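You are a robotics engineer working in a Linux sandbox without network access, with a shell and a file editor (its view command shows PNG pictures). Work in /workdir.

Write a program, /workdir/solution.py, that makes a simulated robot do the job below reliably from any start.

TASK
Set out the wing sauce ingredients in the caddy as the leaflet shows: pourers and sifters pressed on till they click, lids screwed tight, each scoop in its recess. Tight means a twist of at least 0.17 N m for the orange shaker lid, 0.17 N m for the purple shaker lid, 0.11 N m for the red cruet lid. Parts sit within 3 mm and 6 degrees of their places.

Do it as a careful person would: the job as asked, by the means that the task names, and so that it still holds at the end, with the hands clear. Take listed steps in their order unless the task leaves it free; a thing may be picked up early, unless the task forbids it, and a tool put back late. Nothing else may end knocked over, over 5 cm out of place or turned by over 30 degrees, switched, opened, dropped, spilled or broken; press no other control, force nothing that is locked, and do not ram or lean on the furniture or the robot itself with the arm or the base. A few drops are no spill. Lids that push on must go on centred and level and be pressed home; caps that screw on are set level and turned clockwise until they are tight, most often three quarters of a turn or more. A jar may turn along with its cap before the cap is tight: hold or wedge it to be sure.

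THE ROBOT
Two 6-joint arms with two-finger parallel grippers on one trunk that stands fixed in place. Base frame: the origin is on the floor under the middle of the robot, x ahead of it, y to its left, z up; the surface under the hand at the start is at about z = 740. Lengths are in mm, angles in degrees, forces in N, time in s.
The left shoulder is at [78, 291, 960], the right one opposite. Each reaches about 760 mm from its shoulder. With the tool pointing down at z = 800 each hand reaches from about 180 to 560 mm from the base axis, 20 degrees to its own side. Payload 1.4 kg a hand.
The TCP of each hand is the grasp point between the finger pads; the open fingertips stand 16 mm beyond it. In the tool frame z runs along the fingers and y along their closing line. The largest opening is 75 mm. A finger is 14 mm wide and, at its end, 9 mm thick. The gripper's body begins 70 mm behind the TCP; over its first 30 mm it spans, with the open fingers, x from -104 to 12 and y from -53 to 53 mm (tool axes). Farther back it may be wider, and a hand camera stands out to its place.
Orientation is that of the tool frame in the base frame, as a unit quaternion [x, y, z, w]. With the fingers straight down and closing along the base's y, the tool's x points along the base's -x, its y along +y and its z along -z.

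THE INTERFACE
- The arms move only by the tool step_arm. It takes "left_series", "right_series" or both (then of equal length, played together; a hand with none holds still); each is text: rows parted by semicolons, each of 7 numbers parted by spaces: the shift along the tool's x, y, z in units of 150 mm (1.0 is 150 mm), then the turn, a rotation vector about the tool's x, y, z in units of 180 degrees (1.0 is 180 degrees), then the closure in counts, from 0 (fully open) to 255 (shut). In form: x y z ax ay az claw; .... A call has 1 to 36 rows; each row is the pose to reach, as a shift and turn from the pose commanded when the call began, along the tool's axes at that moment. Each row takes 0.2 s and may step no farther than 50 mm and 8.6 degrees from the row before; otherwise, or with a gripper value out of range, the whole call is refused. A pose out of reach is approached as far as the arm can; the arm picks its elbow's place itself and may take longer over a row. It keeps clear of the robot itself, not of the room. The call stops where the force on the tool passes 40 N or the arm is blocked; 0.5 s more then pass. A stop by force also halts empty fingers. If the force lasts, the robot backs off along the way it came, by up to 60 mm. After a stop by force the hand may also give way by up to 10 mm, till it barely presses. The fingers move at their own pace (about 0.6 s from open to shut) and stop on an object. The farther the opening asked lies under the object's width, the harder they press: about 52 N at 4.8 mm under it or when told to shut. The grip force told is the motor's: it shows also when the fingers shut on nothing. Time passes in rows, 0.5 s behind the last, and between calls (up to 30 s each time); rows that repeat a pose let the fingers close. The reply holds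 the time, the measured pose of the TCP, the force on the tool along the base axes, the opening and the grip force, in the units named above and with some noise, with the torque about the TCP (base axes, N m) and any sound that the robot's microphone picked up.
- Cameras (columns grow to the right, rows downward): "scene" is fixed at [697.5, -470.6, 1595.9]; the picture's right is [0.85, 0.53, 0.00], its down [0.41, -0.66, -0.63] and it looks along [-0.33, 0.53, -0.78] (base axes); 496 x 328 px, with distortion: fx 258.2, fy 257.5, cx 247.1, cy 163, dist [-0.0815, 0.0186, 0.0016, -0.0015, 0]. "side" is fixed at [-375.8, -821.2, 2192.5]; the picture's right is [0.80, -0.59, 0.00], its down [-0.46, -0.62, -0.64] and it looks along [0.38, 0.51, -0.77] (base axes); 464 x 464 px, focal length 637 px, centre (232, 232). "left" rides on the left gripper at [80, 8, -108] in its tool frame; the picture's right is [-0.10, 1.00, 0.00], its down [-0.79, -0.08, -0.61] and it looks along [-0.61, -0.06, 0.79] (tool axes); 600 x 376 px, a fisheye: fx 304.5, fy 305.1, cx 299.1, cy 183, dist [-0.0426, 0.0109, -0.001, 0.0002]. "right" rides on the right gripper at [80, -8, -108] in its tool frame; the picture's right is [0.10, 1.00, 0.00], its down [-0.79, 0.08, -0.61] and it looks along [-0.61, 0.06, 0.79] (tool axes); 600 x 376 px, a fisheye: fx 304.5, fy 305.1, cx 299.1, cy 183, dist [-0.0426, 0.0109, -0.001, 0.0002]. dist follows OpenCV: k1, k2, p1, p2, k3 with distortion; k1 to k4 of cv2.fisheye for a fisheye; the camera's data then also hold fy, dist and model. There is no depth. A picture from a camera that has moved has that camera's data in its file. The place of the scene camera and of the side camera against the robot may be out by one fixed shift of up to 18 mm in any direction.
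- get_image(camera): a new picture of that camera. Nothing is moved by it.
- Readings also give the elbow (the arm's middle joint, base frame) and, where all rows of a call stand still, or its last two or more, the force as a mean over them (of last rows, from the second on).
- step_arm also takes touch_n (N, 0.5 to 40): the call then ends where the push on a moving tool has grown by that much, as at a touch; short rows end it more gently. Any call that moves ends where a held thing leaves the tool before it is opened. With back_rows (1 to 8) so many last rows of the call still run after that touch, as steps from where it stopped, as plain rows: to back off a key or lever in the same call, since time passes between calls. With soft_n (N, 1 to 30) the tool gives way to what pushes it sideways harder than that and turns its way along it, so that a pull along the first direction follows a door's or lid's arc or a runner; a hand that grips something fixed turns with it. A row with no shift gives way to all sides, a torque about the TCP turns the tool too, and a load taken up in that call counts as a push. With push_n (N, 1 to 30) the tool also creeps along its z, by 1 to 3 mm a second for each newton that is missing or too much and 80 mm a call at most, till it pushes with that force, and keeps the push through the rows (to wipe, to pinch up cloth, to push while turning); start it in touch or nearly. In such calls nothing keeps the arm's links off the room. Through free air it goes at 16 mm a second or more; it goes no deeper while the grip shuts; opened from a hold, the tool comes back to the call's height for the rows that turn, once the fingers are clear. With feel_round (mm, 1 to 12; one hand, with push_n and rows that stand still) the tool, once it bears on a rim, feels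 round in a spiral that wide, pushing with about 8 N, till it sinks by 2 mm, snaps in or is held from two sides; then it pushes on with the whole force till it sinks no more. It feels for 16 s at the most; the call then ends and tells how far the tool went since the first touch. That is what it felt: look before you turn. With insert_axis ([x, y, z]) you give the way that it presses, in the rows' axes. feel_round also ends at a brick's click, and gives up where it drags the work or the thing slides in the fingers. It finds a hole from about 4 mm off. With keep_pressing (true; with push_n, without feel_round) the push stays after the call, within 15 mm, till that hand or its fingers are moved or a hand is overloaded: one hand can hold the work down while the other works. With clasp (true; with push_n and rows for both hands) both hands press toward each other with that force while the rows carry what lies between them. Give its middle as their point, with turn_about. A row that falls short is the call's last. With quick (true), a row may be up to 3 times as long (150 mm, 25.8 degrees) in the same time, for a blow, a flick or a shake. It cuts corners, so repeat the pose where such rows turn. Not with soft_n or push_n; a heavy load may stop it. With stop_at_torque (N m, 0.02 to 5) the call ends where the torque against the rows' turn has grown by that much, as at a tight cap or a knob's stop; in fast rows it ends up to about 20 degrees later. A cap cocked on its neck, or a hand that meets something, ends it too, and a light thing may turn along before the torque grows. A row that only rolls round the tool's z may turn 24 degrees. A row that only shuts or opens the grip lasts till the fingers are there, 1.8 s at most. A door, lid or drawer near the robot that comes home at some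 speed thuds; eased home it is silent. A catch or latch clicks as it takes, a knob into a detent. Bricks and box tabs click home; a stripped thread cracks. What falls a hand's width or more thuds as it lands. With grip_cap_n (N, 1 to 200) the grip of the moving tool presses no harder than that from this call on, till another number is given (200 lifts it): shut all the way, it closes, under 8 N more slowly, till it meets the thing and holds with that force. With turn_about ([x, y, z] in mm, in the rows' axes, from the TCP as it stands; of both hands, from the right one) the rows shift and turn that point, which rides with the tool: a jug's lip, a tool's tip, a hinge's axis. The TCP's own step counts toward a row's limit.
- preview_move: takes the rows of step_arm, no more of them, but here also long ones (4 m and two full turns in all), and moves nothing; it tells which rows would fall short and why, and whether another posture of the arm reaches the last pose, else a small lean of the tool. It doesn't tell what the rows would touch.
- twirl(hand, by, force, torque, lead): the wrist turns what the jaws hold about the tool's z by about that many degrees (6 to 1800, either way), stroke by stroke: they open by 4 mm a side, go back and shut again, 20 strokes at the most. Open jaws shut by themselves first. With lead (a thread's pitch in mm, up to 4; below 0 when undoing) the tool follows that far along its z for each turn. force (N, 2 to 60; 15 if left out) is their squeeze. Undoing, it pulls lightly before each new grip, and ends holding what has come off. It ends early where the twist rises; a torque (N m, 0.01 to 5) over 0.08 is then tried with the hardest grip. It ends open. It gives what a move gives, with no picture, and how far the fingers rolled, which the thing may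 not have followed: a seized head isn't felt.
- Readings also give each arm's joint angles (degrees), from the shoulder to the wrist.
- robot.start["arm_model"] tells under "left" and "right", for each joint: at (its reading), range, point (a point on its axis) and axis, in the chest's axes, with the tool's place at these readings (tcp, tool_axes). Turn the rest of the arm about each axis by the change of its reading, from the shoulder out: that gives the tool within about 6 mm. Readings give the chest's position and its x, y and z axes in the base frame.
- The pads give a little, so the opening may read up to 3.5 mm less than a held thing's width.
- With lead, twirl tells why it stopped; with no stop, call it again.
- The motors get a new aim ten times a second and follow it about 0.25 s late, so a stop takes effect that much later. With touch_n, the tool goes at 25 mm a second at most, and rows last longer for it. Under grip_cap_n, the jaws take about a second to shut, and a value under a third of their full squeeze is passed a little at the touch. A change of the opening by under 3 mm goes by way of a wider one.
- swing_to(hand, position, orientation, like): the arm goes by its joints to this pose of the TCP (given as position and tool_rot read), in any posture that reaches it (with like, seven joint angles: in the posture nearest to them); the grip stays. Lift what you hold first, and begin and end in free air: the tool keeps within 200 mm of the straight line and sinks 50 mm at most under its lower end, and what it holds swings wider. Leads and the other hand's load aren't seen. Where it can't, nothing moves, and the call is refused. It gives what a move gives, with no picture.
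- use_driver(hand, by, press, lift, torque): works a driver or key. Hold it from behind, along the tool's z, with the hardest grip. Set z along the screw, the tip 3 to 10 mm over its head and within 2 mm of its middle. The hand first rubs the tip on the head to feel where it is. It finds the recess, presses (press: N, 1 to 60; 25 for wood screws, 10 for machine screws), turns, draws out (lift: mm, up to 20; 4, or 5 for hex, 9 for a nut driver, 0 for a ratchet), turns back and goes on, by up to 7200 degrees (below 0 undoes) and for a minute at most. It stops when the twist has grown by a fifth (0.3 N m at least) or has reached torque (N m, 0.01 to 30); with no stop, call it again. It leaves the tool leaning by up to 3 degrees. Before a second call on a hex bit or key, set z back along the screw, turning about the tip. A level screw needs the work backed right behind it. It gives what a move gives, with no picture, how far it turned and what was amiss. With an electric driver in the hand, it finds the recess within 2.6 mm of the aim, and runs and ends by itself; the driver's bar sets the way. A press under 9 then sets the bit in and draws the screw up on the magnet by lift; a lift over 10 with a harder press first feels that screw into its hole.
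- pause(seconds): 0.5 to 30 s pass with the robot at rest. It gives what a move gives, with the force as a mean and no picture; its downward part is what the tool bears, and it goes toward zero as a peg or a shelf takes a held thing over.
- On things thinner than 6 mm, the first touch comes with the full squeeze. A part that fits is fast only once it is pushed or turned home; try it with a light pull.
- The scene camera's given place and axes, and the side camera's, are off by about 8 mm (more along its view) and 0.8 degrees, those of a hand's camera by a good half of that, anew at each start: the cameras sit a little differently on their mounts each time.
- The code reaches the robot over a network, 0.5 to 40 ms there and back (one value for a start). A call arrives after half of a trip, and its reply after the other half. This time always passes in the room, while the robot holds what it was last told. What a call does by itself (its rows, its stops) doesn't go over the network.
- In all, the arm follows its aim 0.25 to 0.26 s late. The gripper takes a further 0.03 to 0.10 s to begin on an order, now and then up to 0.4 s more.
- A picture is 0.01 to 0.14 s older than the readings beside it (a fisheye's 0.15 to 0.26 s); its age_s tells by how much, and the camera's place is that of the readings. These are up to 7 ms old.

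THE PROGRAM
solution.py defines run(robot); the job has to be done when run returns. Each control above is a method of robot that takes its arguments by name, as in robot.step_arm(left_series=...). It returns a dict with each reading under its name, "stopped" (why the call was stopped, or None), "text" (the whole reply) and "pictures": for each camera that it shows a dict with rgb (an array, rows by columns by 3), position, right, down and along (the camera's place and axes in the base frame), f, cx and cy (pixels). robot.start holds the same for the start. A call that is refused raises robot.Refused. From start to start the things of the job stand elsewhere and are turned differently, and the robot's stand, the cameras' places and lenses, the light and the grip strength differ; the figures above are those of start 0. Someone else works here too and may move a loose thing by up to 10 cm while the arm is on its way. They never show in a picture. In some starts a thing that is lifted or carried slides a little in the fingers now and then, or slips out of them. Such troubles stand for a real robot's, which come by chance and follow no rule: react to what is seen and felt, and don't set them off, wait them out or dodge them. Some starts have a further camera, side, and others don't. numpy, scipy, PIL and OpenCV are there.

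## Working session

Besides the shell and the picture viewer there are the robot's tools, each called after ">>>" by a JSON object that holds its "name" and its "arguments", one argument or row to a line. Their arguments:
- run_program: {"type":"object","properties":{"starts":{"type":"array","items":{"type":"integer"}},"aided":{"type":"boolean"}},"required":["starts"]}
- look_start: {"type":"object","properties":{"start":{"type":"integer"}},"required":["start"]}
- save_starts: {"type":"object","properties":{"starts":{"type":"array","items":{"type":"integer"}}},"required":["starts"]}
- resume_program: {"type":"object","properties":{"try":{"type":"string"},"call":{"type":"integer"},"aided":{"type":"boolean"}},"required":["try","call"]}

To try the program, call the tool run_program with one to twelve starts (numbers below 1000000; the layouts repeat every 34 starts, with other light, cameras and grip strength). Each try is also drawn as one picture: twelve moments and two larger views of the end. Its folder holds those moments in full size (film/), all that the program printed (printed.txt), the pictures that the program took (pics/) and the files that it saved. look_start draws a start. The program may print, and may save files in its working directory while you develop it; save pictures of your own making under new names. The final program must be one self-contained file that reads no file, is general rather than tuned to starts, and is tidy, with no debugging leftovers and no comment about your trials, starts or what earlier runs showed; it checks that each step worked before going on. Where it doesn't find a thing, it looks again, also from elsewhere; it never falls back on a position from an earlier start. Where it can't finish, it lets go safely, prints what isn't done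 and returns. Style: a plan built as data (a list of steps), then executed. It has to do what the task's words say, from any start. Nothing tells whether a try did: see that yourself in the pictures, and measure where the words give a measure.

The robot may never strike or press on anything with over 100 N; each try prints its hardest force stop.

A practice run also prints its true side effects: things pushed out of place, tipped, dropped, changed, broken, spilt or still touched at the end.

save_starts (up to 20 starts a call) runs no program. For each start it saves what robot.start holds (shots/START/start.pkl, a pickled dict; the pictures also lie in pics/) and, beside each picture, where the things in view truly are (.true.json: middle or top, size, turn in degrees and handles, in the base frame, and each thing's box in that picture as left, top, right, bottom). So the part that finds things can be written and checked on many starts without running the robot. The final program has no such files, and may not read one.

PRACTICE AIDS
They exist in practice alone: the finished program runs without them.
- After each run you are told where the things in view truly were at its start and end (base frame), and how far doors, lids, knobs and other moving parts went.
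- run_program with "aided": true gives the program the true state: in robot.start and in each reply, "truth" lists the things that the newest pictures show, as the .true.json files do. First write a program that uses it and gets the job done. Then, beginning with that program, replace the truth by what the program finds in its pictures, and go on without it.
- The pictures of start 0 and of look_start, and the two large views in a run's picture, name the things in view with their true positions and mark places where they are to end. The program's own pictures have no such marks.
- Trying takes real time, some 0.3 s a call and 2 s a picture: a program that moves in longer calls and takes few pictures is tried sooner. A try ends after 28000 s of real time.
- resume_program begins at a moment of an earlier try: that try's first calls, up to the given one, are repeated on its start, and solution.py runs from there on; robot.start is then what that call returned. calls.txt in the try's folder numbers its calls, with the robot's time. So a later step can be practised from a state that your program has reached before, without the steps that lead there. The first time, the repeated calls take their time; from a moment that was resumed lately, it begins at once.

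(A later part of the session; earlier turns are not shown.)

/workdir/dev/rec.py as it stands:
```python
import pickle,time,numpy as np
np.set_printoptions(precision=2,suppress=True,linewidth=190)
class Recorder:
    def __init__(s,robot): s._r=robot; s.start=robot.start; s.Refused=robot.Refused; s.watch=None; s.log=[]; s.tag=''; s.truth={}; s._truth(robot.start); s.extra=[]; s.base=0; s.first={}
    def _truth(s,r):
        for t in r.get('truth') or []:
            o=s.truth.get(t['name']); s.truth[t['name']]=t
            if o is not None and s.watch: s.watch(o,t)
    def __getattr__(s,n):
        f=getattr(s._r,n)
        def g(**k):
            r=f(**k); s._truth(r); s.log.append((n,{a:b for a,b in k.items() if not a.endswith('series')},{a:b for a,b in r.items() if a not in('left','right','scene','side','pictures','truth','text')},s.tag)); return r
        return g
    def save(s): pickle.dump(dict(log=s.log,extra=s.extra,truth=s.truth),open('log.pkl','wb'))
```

```bash
cd /workdir; cat src/01_vision.py dev/xf.py dev/x_common.py
```

```text
# ---------------------------------------------------------------------------- pictures


def sample(image, uv, mode=cv2.INTER_LINEAR):
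    """Image values at the pixel places uv (... x 2); zero outside."""
    flat = np.asarray(uv, np.float32).reshape(-1, 2)
    count = len(flat)
    flat = np.concatenate([flat, np.zeros((-count % 1024 or 1024 * (count == 0), 2), np.float32)])
    values = cv2.remap(image, flat.reshape(-1, 1024, 2), None, mode)
    return values.reshape((-1,) + image.shape[2:])[:count].reshape(np.shape(uv)[:-1] + image.shape[2:])


class Shot:
    """One picture of a hand's fisheye camera."""

    def __init__(self, picture, hand, opening=75.0):
        self.hand, self.opening = hand, opening
        self.rgb = picture["rgb"].astype(np.float32)
        self.focal = np.array([picture["f"], picture["fy"]])
        self.centre = np.array([picture["cx"], picture["cy"]])
        self.dist = np.array(picture["dist"], float)
        axes = Rotation.from_matrix(np.array([picture[k] for k in ("right", "down", "along")], float).T)
        self.camera = pose(axes.as_matrix(), picture["position"])
        self.joints = joints_for(hand, self.camera @ inverse(nominal_mount(hand)))
        rows, columns = np.indices(self.rgb.shape[:2])
        self.lit = np.hypot(columns - self.centre[0], rows - self.centre[1]) < 1.02 * self.focal[0]
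        self.lit[:2] = self.lit[-2:] = self.lit[:, :2] = self.lit[:, -2:] = False
        self.clear = self.lit.astype(np.uint8)

    def project(self, points):
        """Pixels of points given in the camera's frame."""
        radius = np.hypot(points[..., 0], points[..., 1]) + 1e-9
        angle = np.arctan2(radius, points[..., 2])
        bent = angle * (1 + np.polyval(np.r_[self.dist[::-1], 0], np.minimum(angle, 1.6) ** 2))
        return points[..., :2] * (bent / radius)[..., None] * self.focal + self.centre

    def rays(self, uv):
        flat = (np.asarray(uv, float) - self.centre) / self.focal
        angle = bent = norm(flat) + 1e-9
        for _ in range(6):
            angle = bent / (1 + np.polyval(np.r_[self.dist[::-1], 0], angle ** 2))
        return np.concatenate([flat * (np.sin(angle) / bent)[..., None], np.cos(angle)[..., None]], -1)

    def pixels(self, points):
        """Pixels of points given in the base frame."""
        return self.project((points - self.camera[:3, 3]) @ self.camera[:3, :3])

    def on_plane(self, uv, height):
        """Where the rays of these pixels meet a level plane."""
        rays = self.rays(uv) @ self.camera[:3, :3].T
        return self.camera[:3, 3] + rays * ((height - self.camera[2, 3]) / np.minimum(rays[..., 2], -1e-3))[..., None]

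    def quality(self, points, cameras=None):
        """How well points on the table show, from this camera or from others like it; 1 is good."""
        cameras = self.camera if cameras is None else cameras
        seen = apply(inverse(cameras), points)
        clear = sample(cv2.erode(self.clear, np.ones((25, 25), np.uint8)), self.project(seen), cv2.INTER_NEAREST)
        return 300.0 * clear * (cameras[..., 2, 3, None] - points[:, 2]) / norm(seen) ** 2


@lru_cache(maxsize=6)
def slopes(shot, blur):
    """Colour gradients along columns and rows, as parts of the local brightness."""
    soft = cv2.GaussianBlur(shot.rgb, (0, 0), blur)
    level = cv2.GaussianBlur(cv2.transform(shot.rgb, np.full((3, 3), 1 / 3)), (0, 0), blur + 1) + 25
    return [cv2.Sobel(soft, cv2.CV_32F, dx, 1 - dx, scale=(blur + 0.6) / 8) / level for dx in (1, 0)]


@dataclass
class Edges:
    """Sample points on a model's edges: place, direction, the way inward, colour step and weight."""
    places: np.ndarray
    along: np.ndarray
    inward: np.ndarray
    step: np.ndarray
    weight: np.ndarray

    def __getitem__(self, chosen):
        return Edges(*(column[chosen] for column in vars(self).values()))

    def __len__(self):
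        return len(self.places)

    @staticmethod
    def of(places, along, inward, step=(0, 0, 0), weight=1.0):
        """A step of zero stands for any change of colour."""
        full = [np.broadcast_to(np.asarray(v, float), places.shape) for v in (along, inward, step)]
        return Edges(places, *full[:2], unit(full[2]), np.broadcast_to(weight, len(places)))

    @staticmethod
    def join(parts):
        return Edges(*(np.concatenate(columns) for columns in zip(*(vars(p).values() for p in parts))))


@dataclass
class Fit:
    """A model's pose in the camera's frame and how well the picture bears it out."""
    frame: np.ndarray
    information: np.ndarray
    support: float
    seen: float
    surprise: float


def edge_pixels(shot, edges, frame):
    """Pixels of the edge points, their inward normals and how they move with the model's twist."""
    uv = shot.project(apply(frame, edges.places))
    tangent = shot.project(apply(frame, edges.places + 0.01 * edges.along)) - uv
    inward = shot.project(apply(frame, edges.places + 0.01 * edges.inward)) - uv
    normal = unit(tangent[:, ::-1] * [1, -1])
    normal *= np.where((normal * inward).sum(1) < 0, -1, 1)[:, None]
    moved = shot.project(apply(frame @ from_twist(0.01 * np.eye(6)), edges.places))
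    return uv, normal, (moved - uv).transpose(1, 2, 0) / 0.01


def edge_strength(shot, blur, uv, normal, step):
    """How strongly the picture shows each edge (last but one axis of uv) at these pixels."""
    by_column, by_row = (sample(slope, uv) for slope in slopes(shot, blur))
    nx, ny = normal[:, :1].astype(np.float32), normal[:, 1:].astype(np.float32)
    across, along = by_column * nx + by_row * ny, by_row * nx - by_column * ny
    size = np.sqrt(np.einsum("...k,...k->...", across, across))
    strength = np.where(step.any(1), np.einsum("...nk,nk->...n", across, step.astype(np.float32)), size)
    return np.maximum(strength - 0.5 * np.sqrt(np.einsum("...k,...k->...", along, along)), 0)


def nearest_edges(shot, uv, normal, step, reach):
    """Offsets along the normals to the best edge within reach, and the strengths there."""
    offsets = np.arange(-reach - 0.5, reach + 0.51, 0.5)
    strength = edge_strength(shot, 0.7, uv + offsets[:, None, None] * normal, normal, step)
    before, here, after = strength[:-2], strength[1:-1], strength[2:]
    peak = (here >= before) & (here > after)
    merit = peak * here / (here + EDGE_STRENGTH) * np.exp(-0.7 * (offsets[1:-1, None] / reach) ** 2)
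    best, index = merit.argmax(0), np.arange(len(uv))
    found = merit[best, index] > 0
    offsets = offsets[1:-1][best]
    low, middle, high = edge_strength(shot, 0.7, uv + (offsets + [[-1], [0], [1]])[..., None] * normal, normal, step)
    fine = np.clip(0.5 * (low - high) / np.minimum(low - 2 * middle + high, -1e-6), -0.5, 0.5)
    return offsets + fine, here[best, index] * found


EDGE_STRENGTH = 0.06


def search(shot, edges, frame, root, rng):
    """The twist, within the spread whose root is given, that lays the edges best on the picture's."""
    edges = edges[::1 + len(edges) // 160]
    uv, normal, motion = edge_pixels(shot, edges, frame)
    motion = (motion @ root).astype(np.float32)
    across = np.einsum("nd,ndk->nk", normal, motion)
    if np.sqrt((across ** 2).sum(1).mean()) < 0.7:
        return np.zeros(6)
    mean, spread, best = np.zeros(6), 1.2 * np.eye(6), np.zeros(6)
    for count in (1500, 700, 500, 400, 300):
        pixels = np.sqrt(((across @ spread) ** 2).sum(1).mean())
        blur = 0.7 if pixels < 3 else 1.5 if pixels < 9 else 2.5
        tries = np.vstack([best, mean + rng.standard_normal((count, 6)) @ spread.T]).astype(np.float32)
        at = (tries @ motion.reshape(-1, 6).T).reshape(len(tries), -1, 2) + uv.astype(np.float32)
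        strength = edge_strength(shot, blur, at, normal, edges.step)
        shown = np.where(sample(shot.clear, at, cv2.INTER_NEAREST), strength / (strength + EDGE_STRENGTH), 0.25)
        merit = shown @ edges.weight / edges.weight.sum() - 0.004 * (tries ** 2).sum(1)
        order = np.argsort(-merit)[:count // 25]
        best, mean = tries[order[0]], tries[order[:6]].mean(0)
        spread = np.linalg.cholesky(np.cov(tries[order].T) + 0.1 * spread @ spread.T)
        if pixels < 0.8:
            break
    return root @ best


def locate(shot, model, frame, sigma, hidden=None):
    """Fits a model, expected at frame (camera's frame) within sigma, to the edges in a picture.

    sigma holds six deviations (shift and turn in the model's axes) or their covariance. model
    gives its edges as seen from an eye; hidden tells which points (camera's frame) are covered.
    """
    covariance = np.diag(np.square(sigma)) if np.ndim(sigma) == 1 else sigma
    prior, root, expected = np.linalg.inv(covariance), np.linalg.cholesky(covariance), frame

    def in_view(at):
        edges = model(inverse(at)[:3, 3])
        points = apply(at, edges.places)
        clear = sample(shot.clear, shot.project(points), cv2.INTER_NEAREST) > 0
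        if hidden is not None:
            clear &= ~hidden(points)
        return edges[clear], edges.weight[clear].sum() / max(edges.weight.sum(), 1e-9)

    for stage, reach in enumerate((None, 2.5, 2.0, 1.5, 1.5)):
        edges, seen = in_view(frame)
        if len(edges) < 10:
            return Fit(expected, np.zeros((6, 6)), 0.0, 0.0, 0.0)
        if reach is None:
            frame = frame @ from_twist(search(shot, edges, frame, root, np.random.default_rng(stage)))
            continue
        uv, normal, motion = edge_pixels(shot, edges, frame)
        slope = np.einsum("nd,ndk->nk", normal, motion)
        offset, strength = nearest_edges(shot, uv, normal, edges.step, reach)
        trust = strength / (strength + EDGE_STRENGTH)
        away, change = twist(inverse(expected) @ frame), np.zeros(6)
        for scale in (reach / 2, 0.7, 0.5, 0.5):
            weight = 2.0 * edges.weight * trust ** 2 / (1 + ((offset - slope @ change) / scale) ** 2)
            information = slope.T @ (slope * weight[:, None])
            change = np.linalg.solve(information + prior, slope.T @ (weight * offset) - prior @ away)
        frame = frame @ from_twist(change)
    agrees = np.minimum(2 * trust, 1) * np.exp(-0.5 * ((offset - slope @ change) / 0.8) ** 2)
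    away = twist(inverse(expected) @ frame)
    return Fit(frame, information, float(agrees @ edges.weight / edges.weight.sum()), float(seen),
               float(np.sqrt(away @ prior @ away)))


class Grid:
    """A level raster over the table; its rows go with x, its columns with y."""

    def __init__(self, low, high, pitch):
        self.low, self.pitch = np.array(low, float), pitch
        self.shape = tuple(next_fast_len(int(size)) * 4 for size in np.ceil((high - self.low) / pitch / 4))
        self.xy = self.low + pitch * np.stack(np.indices(self.shape), -1)

    def view(self, shot, height):
        """The picture as it lies on the plane at this height, and where it shows that plane."""
        coarse = self.xy[::4, ::4] + 1.5 * self.pitch
        uv = shot.pixels(np.concatenate([coarse, np.full(coarse.shape[:2] + (1,), height)], -1))
        uv = cv2.resize(uv.astype(np.float32), self.shape[::-1])
        return cv2.remap(shot.rgb, uv, None, cv2.INTER_LINEAR), cv2.remap(shot.clear, uv, None, cv2.INTER_NEAREST)

    def peaks(self, score, apart, count):
        """Cells of the highest scores, each the best within some distance."""
        size = 2 * int(apart / self.pitch) + 1
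        cells = np.argwhere((score >= cv2.dilate(score, np.ones((size, size), np.uint8))) & (score > 0))
        return [tuple(cell) for cell in cells[np.argsort(-score[tuple(cells.T)])[:count]]]


def edge_field(colours, clear, blur):
    """Edges as complex numbers: twice their direction, and a size that saturates."""
    soft, total = cv2.GaussianBlur(colours, (0, 0), 0.7), np.ones((1, 3))
    level = cv2.GaussianBlur(cv2.transform(colours, total / 3), (0, 0), 2) + 25
    down, across = cv2.Sobel(soft, cv2.CV_32F, 0, 1), cv2.Sobel(soft, cv2.CV_32F, 1, 0)
    real, imaginary = cv2.transform(down * down - across * across, total), cv2.transform(2 * down * across, total)
    scale = cv2.erode(clear, np.ones((5, 5), np.uint8)) / (np.hypot(real, imaginary) + (8 * EDGE_STRENGTH * level) ** 2)
    return cv2.GaussianBlur(real * scale, (0, 0), blur) + 1j * cv2.GaussianBlur(imaginary * scale, (0, 0), blur)


def sweep(shot, edges, grid, height, yaws, blur, count, favour=1.0):
    """The likeliest (score, frame) for a model of level edges that stands on a plane."""
    levels = np.unique(edges.places[:, 2])
    spectra = [fft2(edge_field(*grid.view(shot, height + level), blur)) for level in levels]
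    scores = []
    for yaw in yaws:
        cells = np.round(edges.places @ rz(yaw).T / grid.pitch).astype(int)[:, :2] % grid.shape
        inward = edges.inward @ rz(yaw).T
        phase, total = edges.weight * (inward[:, 0] + 1j * inward[:, 1]) ** 2, 0
        for level, spectrum in zip(levels, spectra):
            pattern, chosen = np.zeros(grid.shape, np.complex64), edges.places[:, 2] == level
            np.add.at(pattern, tuple(cells[chosen].T), phase[chosen])
            total = total + spectrum * fft2(pattern).conj()
        scores.append(ifft2(total).real / edges.weight.sum())
    score, turned = np.max(scores, 0) * favour, np.argmax(scores, 0)
    return [(score[cell], pose(rz(yaws[turned[cell]]), np.r_[grid.xy[cell], height]))
            for cell in grid.peaks(score, 12, count)]
import json,traceback,contextlib
R=None; CREW=None
def short(n): return n.replace('half ','h').replace('tablespoon','TB').replace('teaspoon','ts').replace(' scoop','').split()[0]
def N(): return R.base+len(R.log)
def say(*a): print(N(),*a,flush=True)
def tcaddy():
    c=R.truth.get('bamboo caddy'); return None if c is None else pose(rz(c['yaw']),[*c['centre'][:2],740])
def tin(n):
    """true frame in the caddy"""
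    t=R.truth.get(n)
    if t is None or tcaddy() is None: return None
    F=inverse(tcaddy())@pose(rz(t['yaw']),[*t['centre'][:2],t['centre'][2]-t['size'][2]/2])
    return F@shift(0,t['size'][1]/2-t['size'][0]/2,0) if 'scoop' in n else F
def tstr(n):
    F=tin(n); return 'no truth' if F is None else f"true {F[:3,3].round(1)} yaw {yaw_of(F):.0f} tilt {R.truth[n]['tilt']}"
def hook(owner,name):
    def deco(f):
        old=owner[name] if isinstance(owner,dict) else getattr(owner,name)
        new=lambda *a,**k: f(old,*a,**k)
        if isinstance(owner,dict): owner[name]=new
        else: setattr(owner,name,new)
    return deco
G=globals()
@hook(Track,'see')
def _(old,s,shot,base,hidden,doubt=None):
    before=s.frame; ok=old(s,shot,base,hidden,doubt); ch=twist(inverse(before)@s.frame); F=inverse(CREW.room.caddy)@base@s.frame; T=tin(s.kind.name)
    shot.rec['fits'].append((s.kind.name,inverse(shot.camera)@base@s.frame,s.support,s.shown,ok,inverse(shot.camera)@base@before,R.truth.get(s.kind.name)))
    if doubt is not None or not ok or s.kind.name in CREW.room.seated:
        say(f'   see {short(s.kind.name)} {"ok" if ok else "NO"} sup {s.support:.2f} seen {s.shown:.2f} ch {ch.round(1)} lean {lean_of(F):.1f}',('' if T is None else f'err {(F-T)[:3,3].round(1)}'))
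    return ok
@hook(Crew,'see_caddy')
def _(old,s,shot,hidden=None):
    b=inverse(shot.camera)@s.room.caddy; fit=old(s,shot,hidden)
    if fit is not None: shot.rec['fits'].append(('caddy',fit.frame,fit.support,fit.seen,True,b,R.truth.get('bamboo caddy'))); shot.rec['camera']=shot.camera
    if s.surveyed:
        d=twist(inverse(s.room.caddy)@shot.camera@b) if fit else 0
        say('   caddy',('--' if fit is None else f'sup {fit.support:.2f} seen {fit.seen:.2f} surprise {fit.surprise:.1f} d {d.round(1)}'))
    return fit
@hook(G,'take')
def _(old,crew,name,hand,leaving):
    say('take',short(name),hand); r=old(crew,name,hand,leaving); a=crew.arm
    say('  taken stance',stance_of(hand,a.tool).round(0),'open',a.opening,'in hand',crew.held.frame[:3,3].round(1),'F',a.force.round(1),tstr(name)); return r
@hook(G,'close_on')
def _(old,crew,track,tool_at,rise,width):
    try: return old(crew,track,tool_at,rise,width)
    finally: a=crew.arm; say('  closed off',(apply(a.tool,GRIP_POINT)-apply(tool_at(track.frame),GRIP_POINT)).round(1),'opening',a.opening,'/',width,'F',a.force.round(1))
def _pl(name):
    @hook(Placing,name)
    def _(old,s,*a):
        try: return old(s,*a)
        finally: say(f'  {name} off {s.offset.round(1)} push {s.arm.push:.1f} heard {s.arm.heard!r} stop {s.arm.stop}',stance_of(s.arm.hand,s.arm.tool)[3:].round(0) if name=='approach' else '',tstr(s.held.kind.name))
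for _n in ('approach','descend','press','let_go'): _pl(_n)
@hook(Arm,'stir')
def _(old,a,*b): say('  STIR',b[1:]); return old(a,*b)
@hook(Arm,'bear')
def _(old,a,tool,push,*b,**k):
    r=old(a,tool,push,*b,**k); R.extra.append(('bear',N(),R.tag,a.hand,tool,a.tool,push,a.force,a.moment,a.heard,a.stop,a.opening)); return r
@hook(G,'leave')
def _(old,crew,step,placing):
    r=old(crew,step,placing); say('  left',r if r is None else r.round(1),tstr(step.name),'seat',placing.seat[:3,3].round(1)); return r
@hook(G,'tighten')
def _(old,crew,step):
    n=len(R.extra); checkpoint(R,'tighten '+step.name,(crew,LEFT))
    try: return old(crew,step)
    finally:
        B=[e for e in R.extra[n:] if isinstance(e,tuple) and e[0]=='bear' and e[6]==2]
        say('  twists',' '.join(f'{heading_of(e[5]):.0f}:{e[8][2]:.2f}' for e in B),tstr(step.name))
@hook(G,'persist')
def _(old,crew,action,step,tries):
    R.tag=step.name; n=N(); t=time.process_time()
    if action is not bring_forward: checkpoint(R,'before '+step.name,(crew,LEFT))
    r=old(crew,action,step,tries)
    if N()>n: say('STEP',action.__name__,step.name,r,N()-n,'calls cpu %.0f'%(time.process_time()-t)); R.save()
    if step.name in CFG.get('stop',()) and action is not bring_forward: raise SystemExit
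    return r
@hook(Crew,'survey')
def _(old,s):
    old(s); R.extra.append(('state',s.calibration.state,dict(s.calibration.mount)))
    say('survey',s.calibration.state[-3:].round(0),'trays',len(s.room.trays),'leaf',s.room.leaflet is not None,' '.join(f'{short(n)}:'+('MISSING' if n not in s.room.loose else '?' if tin(n) is None else '%.0f'%norm((inverse(s.room.caddy)@s.room.loose[n]-tin(n))[:2,3])) for n in KINDS),'cpu %.0f'%time.process_time())
    checkpoint(R,'survey',(s,LEFT))
def watch(o,t):
    n=t['name']; d=np.array(t['centre'])-o['centre']
    if CREW is not None and CREW.held is not None and CREW.held.kind.name==n: return
    if norm(d)>3.5 or abs(t['tilt']-o['tilt'])>4 or (n=='bamboo caddy' and norm(d)>1.5): say('  !! MOVED',short(n),d,'to',t['centre'],'yaw',o['yaw'],t['yaw'],'tilt',o['tilt'],t['tilt'])
@hook(Arm,'send')
def _(old,a,rows):
    if N()>CFG.get('calls',1300): raise SystemExit
    r=old(a,rows); h=CREW and CREW.held
    if h and a is CREW.arm: R.extra.append(('held',N(),h.kind.name,a.tool,h.frame,R.truth.get(h.kind.name),a.opening,CREW.room.caddy))
    if not r: say('  STOP',a.stop,'F',a.force.round(1),stance_of(a.hand,a.tool).round(0))
    return r
CFG=json.load(open('/workdir/dev/cfg.json'))
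def run(robot):
    global R,CREW,LEFT
    R=robot=Recorder(robot); R.watch=watch; resumed=robot.start['clock']>1
    try:
        if resumed:
            CREW,LEFT=restore(robot,CFG['ck']); pass
            for a in CREW.arms.values():
                j=a.joints; a.read(robot.start); a.command=a.command+a.joints-j; cover_gripper(a.lens,CREW.calibration.mount[a.hand]); say('resumed',a.hand,(a.joints-j).round(1))
        else: keep_lens(robot); CREW,LEFT=Crew(robot),list(PLAN)
        with open('dev.txt','w') as f, contextlib.redirect_stdout(f): carry_out(robot,CREW,LEFT)
    except SystemExit: pass
    except Exception: traceback.print_exc(file=sys.stdout)
    finally:
        robot.save()
        for n,F in seats_of(PLAN).items():
            T=tin(n)
            if T is not None and n not in [s.name for s in LEFT]: print(short(n),*(T-F)[:3,3].round().astype(int),'y%.0f'%wrap(yaw_of(T),KINDS[n].period or 1),'t%d'%R.truth[n]['tilt'],end='|')
        print('\n'+''.join(l[:110]+'\n' for l in open('dev.txt').read().splitlines() if l[:1].isalpha() and not l.startswith('CK'))[-700:],end='')
        print('LEFT',[short(s.name) for s in LEFT],'calls',N(),'cpu %.0f'%time.process_time())
import sys,pickle,types,os,time; sys.path.insert(0,'/workdir/dev')
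from rec import Recorder
cv2.setNumThreads(1)
_m=types.ModuleType('solmod'); sys.modules['solmod']=_m
_own=Shot.__module__
def _register():
    for k,v in list(globals().items()):
        if isinstance(v,type) and v.__module__ in(_own,'solmod'): v.__module__='solmod'; setattr(_m,k,v)
class _P(pickle.Pickler):
    def persistent_id(s,o): return ("step",o.name,o.stage) if isinstance(o,Step) else "robot" if isinstance(o,Recorder) else ('kind',o.name) if isinstance(o,Kind) else ('lens',o.hand) if isinstance(o,Shot) else None
def checkpoint(robot,name,state):
    _register(); os.makedirs('ck',exist_ok=True); n=robot.base+len(robot.log)
    with open(f'ck/{n}.pkl','wb') as f: _P(f).dump((state,robot.truth))
    print('CK',n,name)
def restore(robot,path):
    _register(); first=pickle.load(open(os.path.dirname(path)+'/lens.pkl','rb'))
    class U(pickle.Unpickler):
        def persistent_load(s,p):
            if p=='robot': return robot
            if p[0]=="kind": return KINDS[p[1]]
            if p[0]=="step": return replace(next(x for x in PLAN if x.name==p[1]),stage=p[2])
            S=Shot(first[p[1]],p[1]); cover_gripper(S,nominal_mount(p[1])); return S
    state,truth=U(open(path,'rb')).load(); robot.truth={**truth,**robot.truth}; robot.base=int(os.path.basename(path)[:-4]); robot.first=first; keep_lens(robot); return state
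def keep_lens(robot):
    os.makedirs('ck',exist_ok=True); pickle.dump(robot.first or {h:robot.start['pictures'][h] for h in SIDE},open('ck/lens.pkl','wb'))
_look=Arm.look
def _dev_look(a):
    S=_look(a); r=a.robot; S.call=r.base+len(r.log); os.makedirs('sh',exist_ok=True)
    cv2.imwrite(f'sh/{S.call}.png',S.rgb[...,::-1].astype(np.uint8),[cv2.IMWRITE_PNG_COMPRESSION,1])
    S.rec=dict(call=S.call,tag=r.tag,hand=S.hand,focal=S.focal,centre=S.centre,dist=S.dist,joints=S.joints,play=S.play,opening=S.opening,camera=S.camera,mount=a.calibration.mount[S.hand],fits=[]); r.extra.append(S.rec); return S
Arm.look=_dev_look
```

```bash
cd /workdir; cat src/00_geometry.py src/03_calibration.py dev/d.py dev/rec.py
```

```text
"""Sets out the wing sauce caddy as its leaflet shows.

Both arms are first calibrated against the caddy with their hand cameras. Every thing is then
found in the pictures by fitting a model of its edges, and the steps of PLAN are carried out,
each one checked and tried again where it did not work. Lengths are in mm, angles in degrees.
"""
from copy import copy
from dataclasses import dataclass, replace
from functools import lru_cache

import cv2
import numpy as np
from numpy.lib.stride_tricks import sliding_window_view
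from scipy.fft import fft2, ifft2, next_fast_len
from scipy.optimize import linear_sum_assignment
from scipy.sparse.csgraph import dijkstra
from scipy.spatial.transform import Rotation

# ---------------------------------------------------------------------------- geometry

TABLE_Z = 740.0
UP = np.array([0.0, 0.0, 1.0])


def axis_turn(axis, angle):
    """Rotation about x (0), y (1) or z (2); takes arrays of angles too."""
    a = np.radians(angle)
    i, j = (axis + 1) % 3, (axis + 2) % 3
    rot = np.zeros(np.shape(a) + (3, 3))
    rot[..., axis, axis] = 1
    rot[..., i, i] = rot[..., j, j] = np.cos(a)
    rot[..., j, i] = np.sin(a)
    rot[..., i, j] = -np.sin(a)
    return rot


def rx(angle):
    return axis_turn(0, angle)


def ry(angle):
    return axis_turn(1, angle)


def rz(angle):
    return axis_turn(2, angle)


def turn(vector):
    vector = np.asarray(vector, float)
    flat = Rotation.from_rotvec(np.radians(vector.reshape(-1, 3))).as_matrix()
    return flat.reshape(vector.shape[:-1] + (3, 3))


def turn_vector(rot):
    flat = Rotation.from_matrix(rot.reshape(-1, 3, 3)).as_rotvec(degrees=True)
    return flat.reshape(rot.shape[:-2] + (3,))


def pose(rot=np.eye(3), place=(0.0, 0.0, 0.0)):
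    place = np.asarray(place, float)
    out = np.zeros(np.broadcast_shapes(rot.shape[:-2], place.shape[:-1]) + (4, 4))
    out[..., :3, :3], out[..., :3, 3], out[..., 3, 3] = rot, place, 1
    return out


def shift(x, y, z):
    return pose(place=(x, y, z))


def raised(frame, height):
    return shift(0, 0, height) @ frame


def rotate(rot, vector):
    return (rot @ np.asarray(vector, float)[..., None])[..., 0]


def inverse(frame):
    back = np.swapaxes(frame[..., :3, :3], -1, -2)
    return pose(back, -rotate(back, frame[..., :3, 3]))


def apply(frame, points):
    """Points (n x 3, or one) seen through a frame, or through each of many frames."""
    points = np.asarray(points, float)
    if points.ndim == 1:
        return frame[..., :3, :3] @ points + frame[..., :3, 3]
    return points @ np.swapaxes(frame[..., :3, :3], -1, -2) + frame[..., None, :3, 3]


def twist(frame):
    return np.concatenate([frame[..., :3, 3], turn_vector(frame[..., :3, :3])], -1)


def from_twist(six):
    six = np.asarray(six, float)
    return pose(turn(six[..., 3:]), six[..., :3])


def norm(vector):
    return np.linalg.norm(vector, axis=-1)


def unit(vector):
    return vector / (norm(vector)[..., None] + 1e-12)


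def wrap(angle, period=360.0):
    return (angle + period / 2) % period - period / 2


def yaw_of(frame):
    return np.degrees(np.arctan2(frame[..., 1, 0] - frame[..., 0, 1], frame[..., 0, 0] + frame[..., 1, 1]))


def lean_of(frame):
    return np.degrees(np.arccos(np.clip(frame[..., 2, 2], -1, 1)))


def upright(frame):
    return pose(rz(yaw_of(frame)), frame[..., :3, 3])


def between(start, end, count):
    """Poses on the straight way from start (left out) to end."""
    part = np.arange(1, count + 1)[:, None] / count
    swing = turn_vector(start[:3, :3].T @ end[:3, :3])
    return pose(start[:3, :3] @ turn(part * swing), start[:3, 3] + part * (end[:3, 3] - start[:3, 3]))


# ---------------------------------------------------------------------------- kinematics

SIDE = {"left": 1.0, "right": -1.0}
DOWN = np.diag([-1.0, 1.0, -1.0])
JOINT_LOW = np.array([-148.0, -88.0, 2.0, -88.0, 2.0, -118.0])
JOINT_HIGH = np.array([173.0, 118.0, 175.0, 88.0, 178.0, 118.0])
UPPER_ARM, FOREARM, WRIST, HAND = (0, 0, 264.0), (245.0, 0, 60.0), (0, 0, -74.0), (-44.0, 0, -166.3)


def shoulder(hand):
    return np.array([60.0, 300.0 * SIDE[hand], 960.0])


def forward(hand, q):
    """Tool pose at these joint angles, and the places of shoulder, elbow and both wrist joints."""
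    q, side = np.asarray(q, float), SIDE[hand]
    rot = rz(-side * q[..., 0])
    chain = [shoulder(hand) + rot @ [20.0, 0, 0]]
    for angle, link in ((q[..., 1], UPPER_ARM), (q[..., 2] - 90, FOREARM), (q[..., 3] - 90, WRIST)):
        rot = rot @ ry(angle)
        chain.append(chain[-1] + rot @ link)
    rot = rot @ rx(side * (q[..., 4] - 90)) @ rz(side * q[..., 5])
    return pose(rot @ DOWN, chain[-1] + rot @ HAND), np.stack(chain, -2)


def joints_for(hand, tool):
    """Joint angles of a tool pose with the elbow up; NaN where it is too far."""
    side = SIDE[hand]
    wrist = apply(tool, HAND) - shoulder(hand)
    pan = np.degrees(np.arctan2(wrist[..., 1], wrist[..., 0]))
    rot = rz(-pan) @ tool[..., :3, :3] @ DOWN
    pitch = np.arctan2(rot[..., 0, 2], rot[..., 2, 2])
    out = np.hypot(wrist[..., 0], wrist[..., 1]) - 20 - WRIST[2] * np.sin(pitch)
    up = wrist[..., 2] - WRIST[2] * np.cos(pitch)
    upper, fore = UPPER_ARM[2], np.hypot(FOREARM[0], FOREARM[2])
    cosine = (out ** 2 + up ** 2 - upper ** 2 - fore ** 2) / (2 * upper * fore)
    bend = np.arccos(np.where(np.abs(cosine) <= 1.02, np.clip(cosine, -1, 1), np.nan))
    lift = np.degrees(np.arctan2(out, up) - np.arctan2(fore * np.sin(bend), upper + fore * np.cos(bend)))
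    elbow = np.degrees(bend + np.arctan2(FOREARM[2], FOREARM[0]))
    sideways = -np.degrees(np.arcsin(np.clip(rot[..., 1, 2], -1, 1)))
    roll = np.degrees(np.arctan2(rot[..., 1, 0], rot[..., 1, 1]))
    return np.stack([-side * pan, lift, elbow, np.degrees(pitch) + 180 - lift - elbow,
                     90 + side * sideways, side * roll], -1)


def tool_pose(place, heading, tilt):
    """The tool with a level closing line, its fingers leaning by tilt toward the heading."""
    return pose(rz(heading) @ ry(-np.asarray(tilt, float)) @ DOWN, place)


def bearing(hand, place):
    away = np.asarray(place)[..., :2] - shoulder(hand)[:2]
    return np.degrees(np.arctan2(away[..., 1], away[..., 0]))


def nominal_mount(hand):
    """Where a hand's camera is said to be, in the tool's frame."""
    side = SIDE[hand]
    return pose(rz(5.61 * side) @ ry(-37.74) @ rz(90), (79.7, 7.8 * side, -108.3))

# ---------------------------------------------------------------------------- calibration

# How the true arm may differ from its readings: (count, deviation) of each kind of error.
ARM_ERRORS = {"base_shift": (3, 5.0), "base_lean": (2, 0.8), "zero": (6, 2.0), "sag": (3, 0.8), "slack": (6, 0.12),
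              "length": (3, 0.7), "lens_shift": (3, 4.0), "lens_turn": (3, 0.35), "drift": (6, 0.07)}
ERROR_SIGMA = np.concatenate([[sigma] * count for count, sigma in ARM_ERRORS.values()])
ERROR_SPLITS = np.cumsum([count for count, _ in ARM_ERRORS.values()])[:-1]


def true_camera(hand, q, play, errors):
    """Where a hand's camera truly is at these joint readings; play is the side each gear lies on."""
    e, side = dict(zip(ARM_ERRORS, np.split(errors, ERROR_SPLITS, -1))), SIDE[hand]
    tool, chain = forward(hand, q)
    elbow, wrist, gripper = (norm((place - chain[..., 0, :])[..., :2])
                             for place in (chain[..., 1, :], chain[..., 2, :], apply(tool, (-44, 0, -110))))
    elbow = elbow * np.sign(q[..., 1])
    levers = np.stack([(gripper + 0.9 * wrist + 1.2 * elbow) / 1000, (gripper + 0.9 * wrist - 1.9 * elbow) / 500,
                       (gripper - wrist) / 100], -1)
    q = q + e["zero"] + e["slack"] * play + e["drift"]
    q[..., 1:4] += e["sag"] * levers
    rot = rx(e["base_lean"][..., 0]) @ ry(e["base_lean"][..., 1]) @ rz(-side * q[..., 0])
    place = shoulder(hand) + e["base_shift"] + rot @ [20.0, 0, 0]
    for k, (angle, link) in enumerate(((q[..., 1], UPPER_ARM), (q[..., 2] - 90, FOREARM), (q[..., 3] - 90, WRIST))):
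        rot = rot @ ry(angle)
        place = place + rot @ link + e["length"][..., k:k + 1] * (rot @ unit(np.array(link)))
    rot = rot @ rx(side * (q[..., 4] - 90)) @ rz(side * q[..., 5])
    return pose(rot @ DOWN, place + rot @ HAND) @ nominal_mount(hand) @ pose(turn(e["lens_turn"]), e["lens_shift"])


class Calibration:
    """A Kalman filter over both arms' errors and the caddy's place, fed by pictures of the caddy."""

    def __init__(self):
        size = len(ERROR_SIGMA)
        self.part = {hand: slice(k * size, (k + 1) * size) for k, hand in enumerate(SIDE)}
        self.sigma = np.r_[ERROR_SIGMA, ERROR_SIGMA, 300.0, 300.0, 90.0]
        self.state, self.covariance = np.zeros(len(self.sigma)), np.diag(self.sigma ** 2)
        self.mount = {hand: nominal_mount(hand) for hand in SIDE}
        self.last = {}

    @staticmethod
    def _caddy(state):
        return pose(rz(state[..., -1]), np.stack([state[..., -3], state[..., -2], TABLE_Z + 0 * state[..., -1]], -1))

    @property
    def caddy(self):
        return self._caddy(self.state)

    def camera(self, hand, q, play):
        return true_camera(hand, q, play, self.state[self.part[hand]])

    def tool(self, hand, q, play):
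        return self.camera(hand, q, play) @ inverse(self.mount[hand])

    def travel(self, hand, q):
        """The small errors that no model explains fade and come anew as the arm moves."""
        moved = np.abs(q - self.last.get(hand, q))
        keep = np.exp(-moved / 8 - norm(moved) / 40)
        drift = np.arange(self.part[hand].stop - 6, self.part[hand].stop)
        self.state[drift] *= keep
        self.covariance[drift] *= keep[:, None]
        self.covariance[:, drift] *= keep
        self.covariance[drift, drift] += (1 - keep ** 2) * self.sigma[drift] ** 2 + 0.01 ** 2
        self.last[hand] = q

    def loosen(self, shift_by, turn_by):
        """The caddy may have moved by about this much."""
        self.covariance = self.covariance + np.diag(np.r_[0 * self.sigma[3:], shift_by, shift_by, turn_by] ** 2)

    def _view(self, shot, around):
        """The caddy in the camera's frame at a state, and how its twist goes with the state."""
        states = around + np.vstack([np.zeros(len(around)), 1e-3 * np.eye(len(around))])
        views = inverse(true_camera(shot.hand, shot.joints, shot.play, states[:, self.part[shot.hand]]))
        views = views @ self._caddy(states)
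        return views[0], twist(inverse(views[0]) @ views[1:]).T / 1e-3

    def expect(self, shot):
        self.travel(shot.hand, shot.joints)
        view, slope = self._view(shot, self.state)
        return view, slope @ self.covariance @ slope.T

    def update(self, shot, fit, around=None):
        self.travel(shot.hand, shot.joints)
        around = self.state if around is None else around
        view, slope = self._view(shot, around)
        miss = twist(inverse(view) @ fit.frame) - slope @ (self.state - around)
        noise = 2 * np.linalg.inv(fit.information + 1e-4 * np.eye(6))
        gain = self.covariance @ slope.T @ np.linalg.inv(slope @ self.covariance @ slope.T + noise)
        self.state = self.state + gain @ miss
        self.covariance = self.covariance - gain @ slope @ self.covariance
        self.covariance = (self.covariance + self.covariance.T) / 2

    def start_over(self, sightings):
        """Solves anew from (shot, fit) pairs, however far the arms are out."""
        caddy = sightings[0][0].camera @ sightings[0][1].frame
        around = np.r_[np.zeros(len(self.sigma) - 3), caddy[:2, 3], yaw_of(caddy)]
        for _ in range(3):
            self.state = np.r_[np.zeros(len(around) - 3), around[-3:]]
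            self.covariance, self.last = np.diag(self.sigma ** 2), {}
            for shot, fit in sightings:
                self.update(shot, fit, around)
            around = self.state


def cover_gripper(shot, mount, margin=2.5):
    """Marks the pixels that the hand's own gripper covers."""
    shot.clear = shot.lit.astype(np.uint8)
    part = np.linspace(0, 1, 5)[:, None, None, None]
    for hull in gripper_hulls(shot.opening):
        points = (hull[:, None] + part * (hull[None] - hull[:, None])).reshape(-1, 3)
        corners = cv2.convexHull(np.round(8 * shot.project(apply(inverse(mount), points))).astype(np.int32))
        cv2.fillConvexPoly(shot.clear, corners, 0, shift=3)
        cv2.polylines(shot.clear, [corners], True, 0, int(2 * margin), shift=3)


def find_mount(shots):
    """The camera's true place on the gripper, from the fingers' outlines in some of its pictures."""
    nominal, total, moment = nominal_mount(shots[0].hand), np.zeros((6, 6)), np.zeros(6)
    sigma = np.array([5, 4, 5, 0.3, 0.3, 0.3])
    shots = [copy(shot) for shot in shots]
    for shot in shots:
        shot.clear = shot.lit.astype(np.uint8)
    fits = [locate(shot, lambda eye: finger_edges(shot.opening), inverse(nominal), sigma) for shot in shots]
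    best = max(fit.support for fit in fits)
    for fit in fits:
        if fit.support > best - 0.12:
            total += fit.information
            moment += fit.information @ twist(nominal @ fit.frame)
    return inverse(from_twist(np.linalg.solve(total + 1e-6 * np.eye(6), moment))) @ nominal


def find_caddy(shot, hidden=None):
    """Looks for the caddy anywhere in a picture, even before the arm is calibrated."""
    grid, best = Grid((60, -270), (830, 500), 3.0), None
    edges = caddy_edges(np.array([0, 0, 1000.0]))
    hints = [hint for error in (-44, -22, 0, 22, 44)
             for hint in sweep(shot, edges, grid, TABLE_Z + error, np.arange(0, 360, 4), 1.5, 3)]
    for _, frame in sorted(hints, key=lambda hint: -hint[0])[:6]:
        frame = inverse(shot.camera) @ frame
        ray = unit(inverse(frame)[:3, 3])
        covariance = np.diag(np.square([4, 4, 4, 3, 3, 2.0]))
        covariance[:3, :3] += 15 ** 2 * np.outer(ray, ray)
        for part in (1, 0.5, 0.2):
            fit = locate(shot, caddy_edges, frame, part * covariance, hidden)
            frame = fit.frame
        if fit.seen > 0.35 and (best is None or fit.support > best.support):
            best = fit
        if best is not None and best.support > 0.72:
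            break
    return best if best is not None and best.support > 0.6 else None
import sys,pickle,time,glob; sys.path[:0]=['/workdir','/workdir/tools','/workdir/dev']
from lib import *; from mont import mont
np.set_printoptions(precision=2,suppress=True,linewidth=170)
def folder(run,start='*'): return sorted(glob.glob(f'/workdir/runs/{run:03d}_start{start}'))[0]
def records(run,start='*'):
    f=folder(run,start); L=pickle.load(open(f+'/log.pkl','rb'))
    for e in L['extra']:
        if isinstance(e,dict): e['folder']=f
    return L
def mkshot(e):
    C=e['camera']; rgb=cv2.imread(f"{e['folder']}/sh/{e['call']}.png")[...,::-1]
    S=Shot(dict(rgb=rgb,f=e['focal'][0],fy=e['focal'][1],cx=e['centre'][0],cy=e['centre'][1],dist=e['dist'],right=C[:3,0],down=C[:3,1],along=C[:3,2],position=C[:3,3]),e['hand'],e['opening'])
    S.joints,S.play,S.tag,S.rec,S.bamboo=e['joints'],e['play'],e['tag'],e,e.get('bamboo')
    cover_gripper(S,e['mount']); return S
def load(run,start='*',tag=None):
    L=records(run,start); cal=Calibration()
    for e in L['extra']:
        if isinstance(e,tuple) and e[0]=='state': cal.state,cal.mount=e[1],e[2]
    return [mkshot(e) for e in L['extra'] if isinstance(e,dict) and (tag is None or e['tag']==tag)],cal,L
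def gam(rgb,g=0.75): return (255*(np.clip(rgb,0,255)/255)**g).astype(np.uint8)
def crop(S,at,half=45,k=4,edges=None,frame=None,g=0.75):
    """pinhole view toward `at`, upright, +-half mm, k px/mm"""
    eye=S.camera[:3,3]; z=unit(at-eye); x=unit(np.cross(z,UP)+1e-6); y=np.cross(z,x); t=(np.arange(int(2*half*k))+.5)/k-half
    im=gam(sample(S.rgb,S.pixels(at+t[None,:,None]*x+t[:,None,None]*y),cv2.INTER_CUBIC),g)
    if edges is not None:
        P=apply(frame,edges.places)-eye; P=P/(P@z)[:,None]*norm(at-eye)
        for u,v in zip(P@x,P@y): cv2.circle(im,(int((u+half)*k),int((v+half)*k)),1 if k>2.5 else 0,(0,255,0),-1)
    return im
def draw(shot,items,k=1,g=0.8):
    im=cv2.resize(gam(shot.rgb,g),None,fx=k,fy=k,interpolation=cv2.INTER_CUBIC)
    for model,frame,*col in items:
        if frame is None: continue
        for u in shot.project(apply(frame,model(inverse(frame)[:3,3]).places)): cv2.circle(im,(int((u[0]+.5)*k),int((u[1]+.5)*k)),0 if k<2 else 1,col[0] if col else (0,255,0),-1)
    return im
def frames(s,cal):
    from layouts import truth
    T=truth(s%34); c=T['bamboo caddy']; G=cal.caddy@inverse(pose(rz(c['yaw']),[*c['centre'][:2],740])); F={}
    for n,t in T.items():
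        if n not in KINDS: continue
        F[n]=G@pose(rz(t['yaw']),[*t['centre'][:2],t['centre'][2]-t['size'][2]/2])
        if 'scoop' in n: F[n]=F[n]@shift(0,t['size'][1]/2-t['size'][0]/2,0)
    return F
def recs(run,start='*'): return {e['call']:e for e in records(run,start)['extra'] if isinstance(e,dict)}
def showfit(e,name,half=40,k=4,both=True,g=0.6):
    S=mkshot(e); f=[x for x in e['fits'] if x[0]==name][-1]; F=S.camera@f[1]; K=KINDS[name]
    at=apply(F,[0,-35 if K.family=='scoop' else 0,K.top*(0.6 if K.family=='bottle' else .5)]); E=K.edges(inverse(f[1])[:3,3])
    a=crop(S,at,half,k,None,None,g); b=crop(S,at,half,k,E,F,g); cv2.putText(b,f"{e['call']} {f[2]:.2f}",(4,14),0,.5,(255,255,0),1)
    return [a,b] if both else [b]
def save(ims,cols,name='a'):
    h,w=ims[0].shape[:2]; ims=[cv2.resize(i,(w,h)) for i in ims]; ims+=[np.zeros_like(ims[0])]*(-len(ims)%cols)
    cv2.imwrite(f'/workdir/view/{name}.png',np.vstack([np.hstack(ims[i:i+cols]) for i in range(0,len(ims),cols)])[...,::-1])
def true_frame(e,name,caddy=None):
    """true pose (my base frame) of a thing at a record, mapped through the caddy"""
    f=[x for x in e['fits'] if x[0]==name][-1]; t=f[6]
    if t is None: return None
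    F=pose(rz(t['yaw']),[*t['centre'][:2],(t['centre'][2]-t['size'][2]/2+t['foot_top_z'][0])/2 if 'foot_top_z' in t else t['centre'][2]-t['size'][2]/2])
    if 'scoop' in name: F=F@shift(0,t['size'][1]/2-t['size'][0]/2,0)
    return caddy@F
def gauge(run,start='*'):
    L=records(run,start); st=[e for e in L['extra'] if isinstance(e,tuple) and e[0]=='state'][0][1]; c=L['truth']['bamboo caddy']
    return Calibration._caddy(st)@inverse(pose(rz(c['yaw']),[*c['centre'][:2],740])),pose(rz(c['yaw']),[*c['centre'][:2],740])
import pickle,time,numpy as np
np.set_printoptions(precision=2,suppress=True,linewidth=190)
class Recorder:
    def __init__(s,robot): s._r=robot; s.start=robot.start; s.Refused=robot.Refused; s.watch=None; s.log=[]; s.tag=''; s.truth={}; s._truth(robot.start); s.extra=[]; s.base=0; s.first={}
    def _truth(s,r):
        for t in r.get('truth') or []:
            o=s.truth.get(t['name']); s.truth[t['name']]=t
            if o is not None and s.watch: s.watch(o,t)
    def __getattr__(s,n):
        f=getattr(s._r,n)
        def g(**k):
            r=f(**k); s._truth(r); s.log.append((n,{a:b for a,b in k.items() if not a.endswith('series')},{a:b for a,b in r.items() if a not in('left','right','scene','side','pictures','truth','text')},s.tag)); return r
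        return g
    def save(s): pickle.dump(dict(log=s.log,extra=s.extra,truth=s.truth),open('log.pkl','wb'))
```

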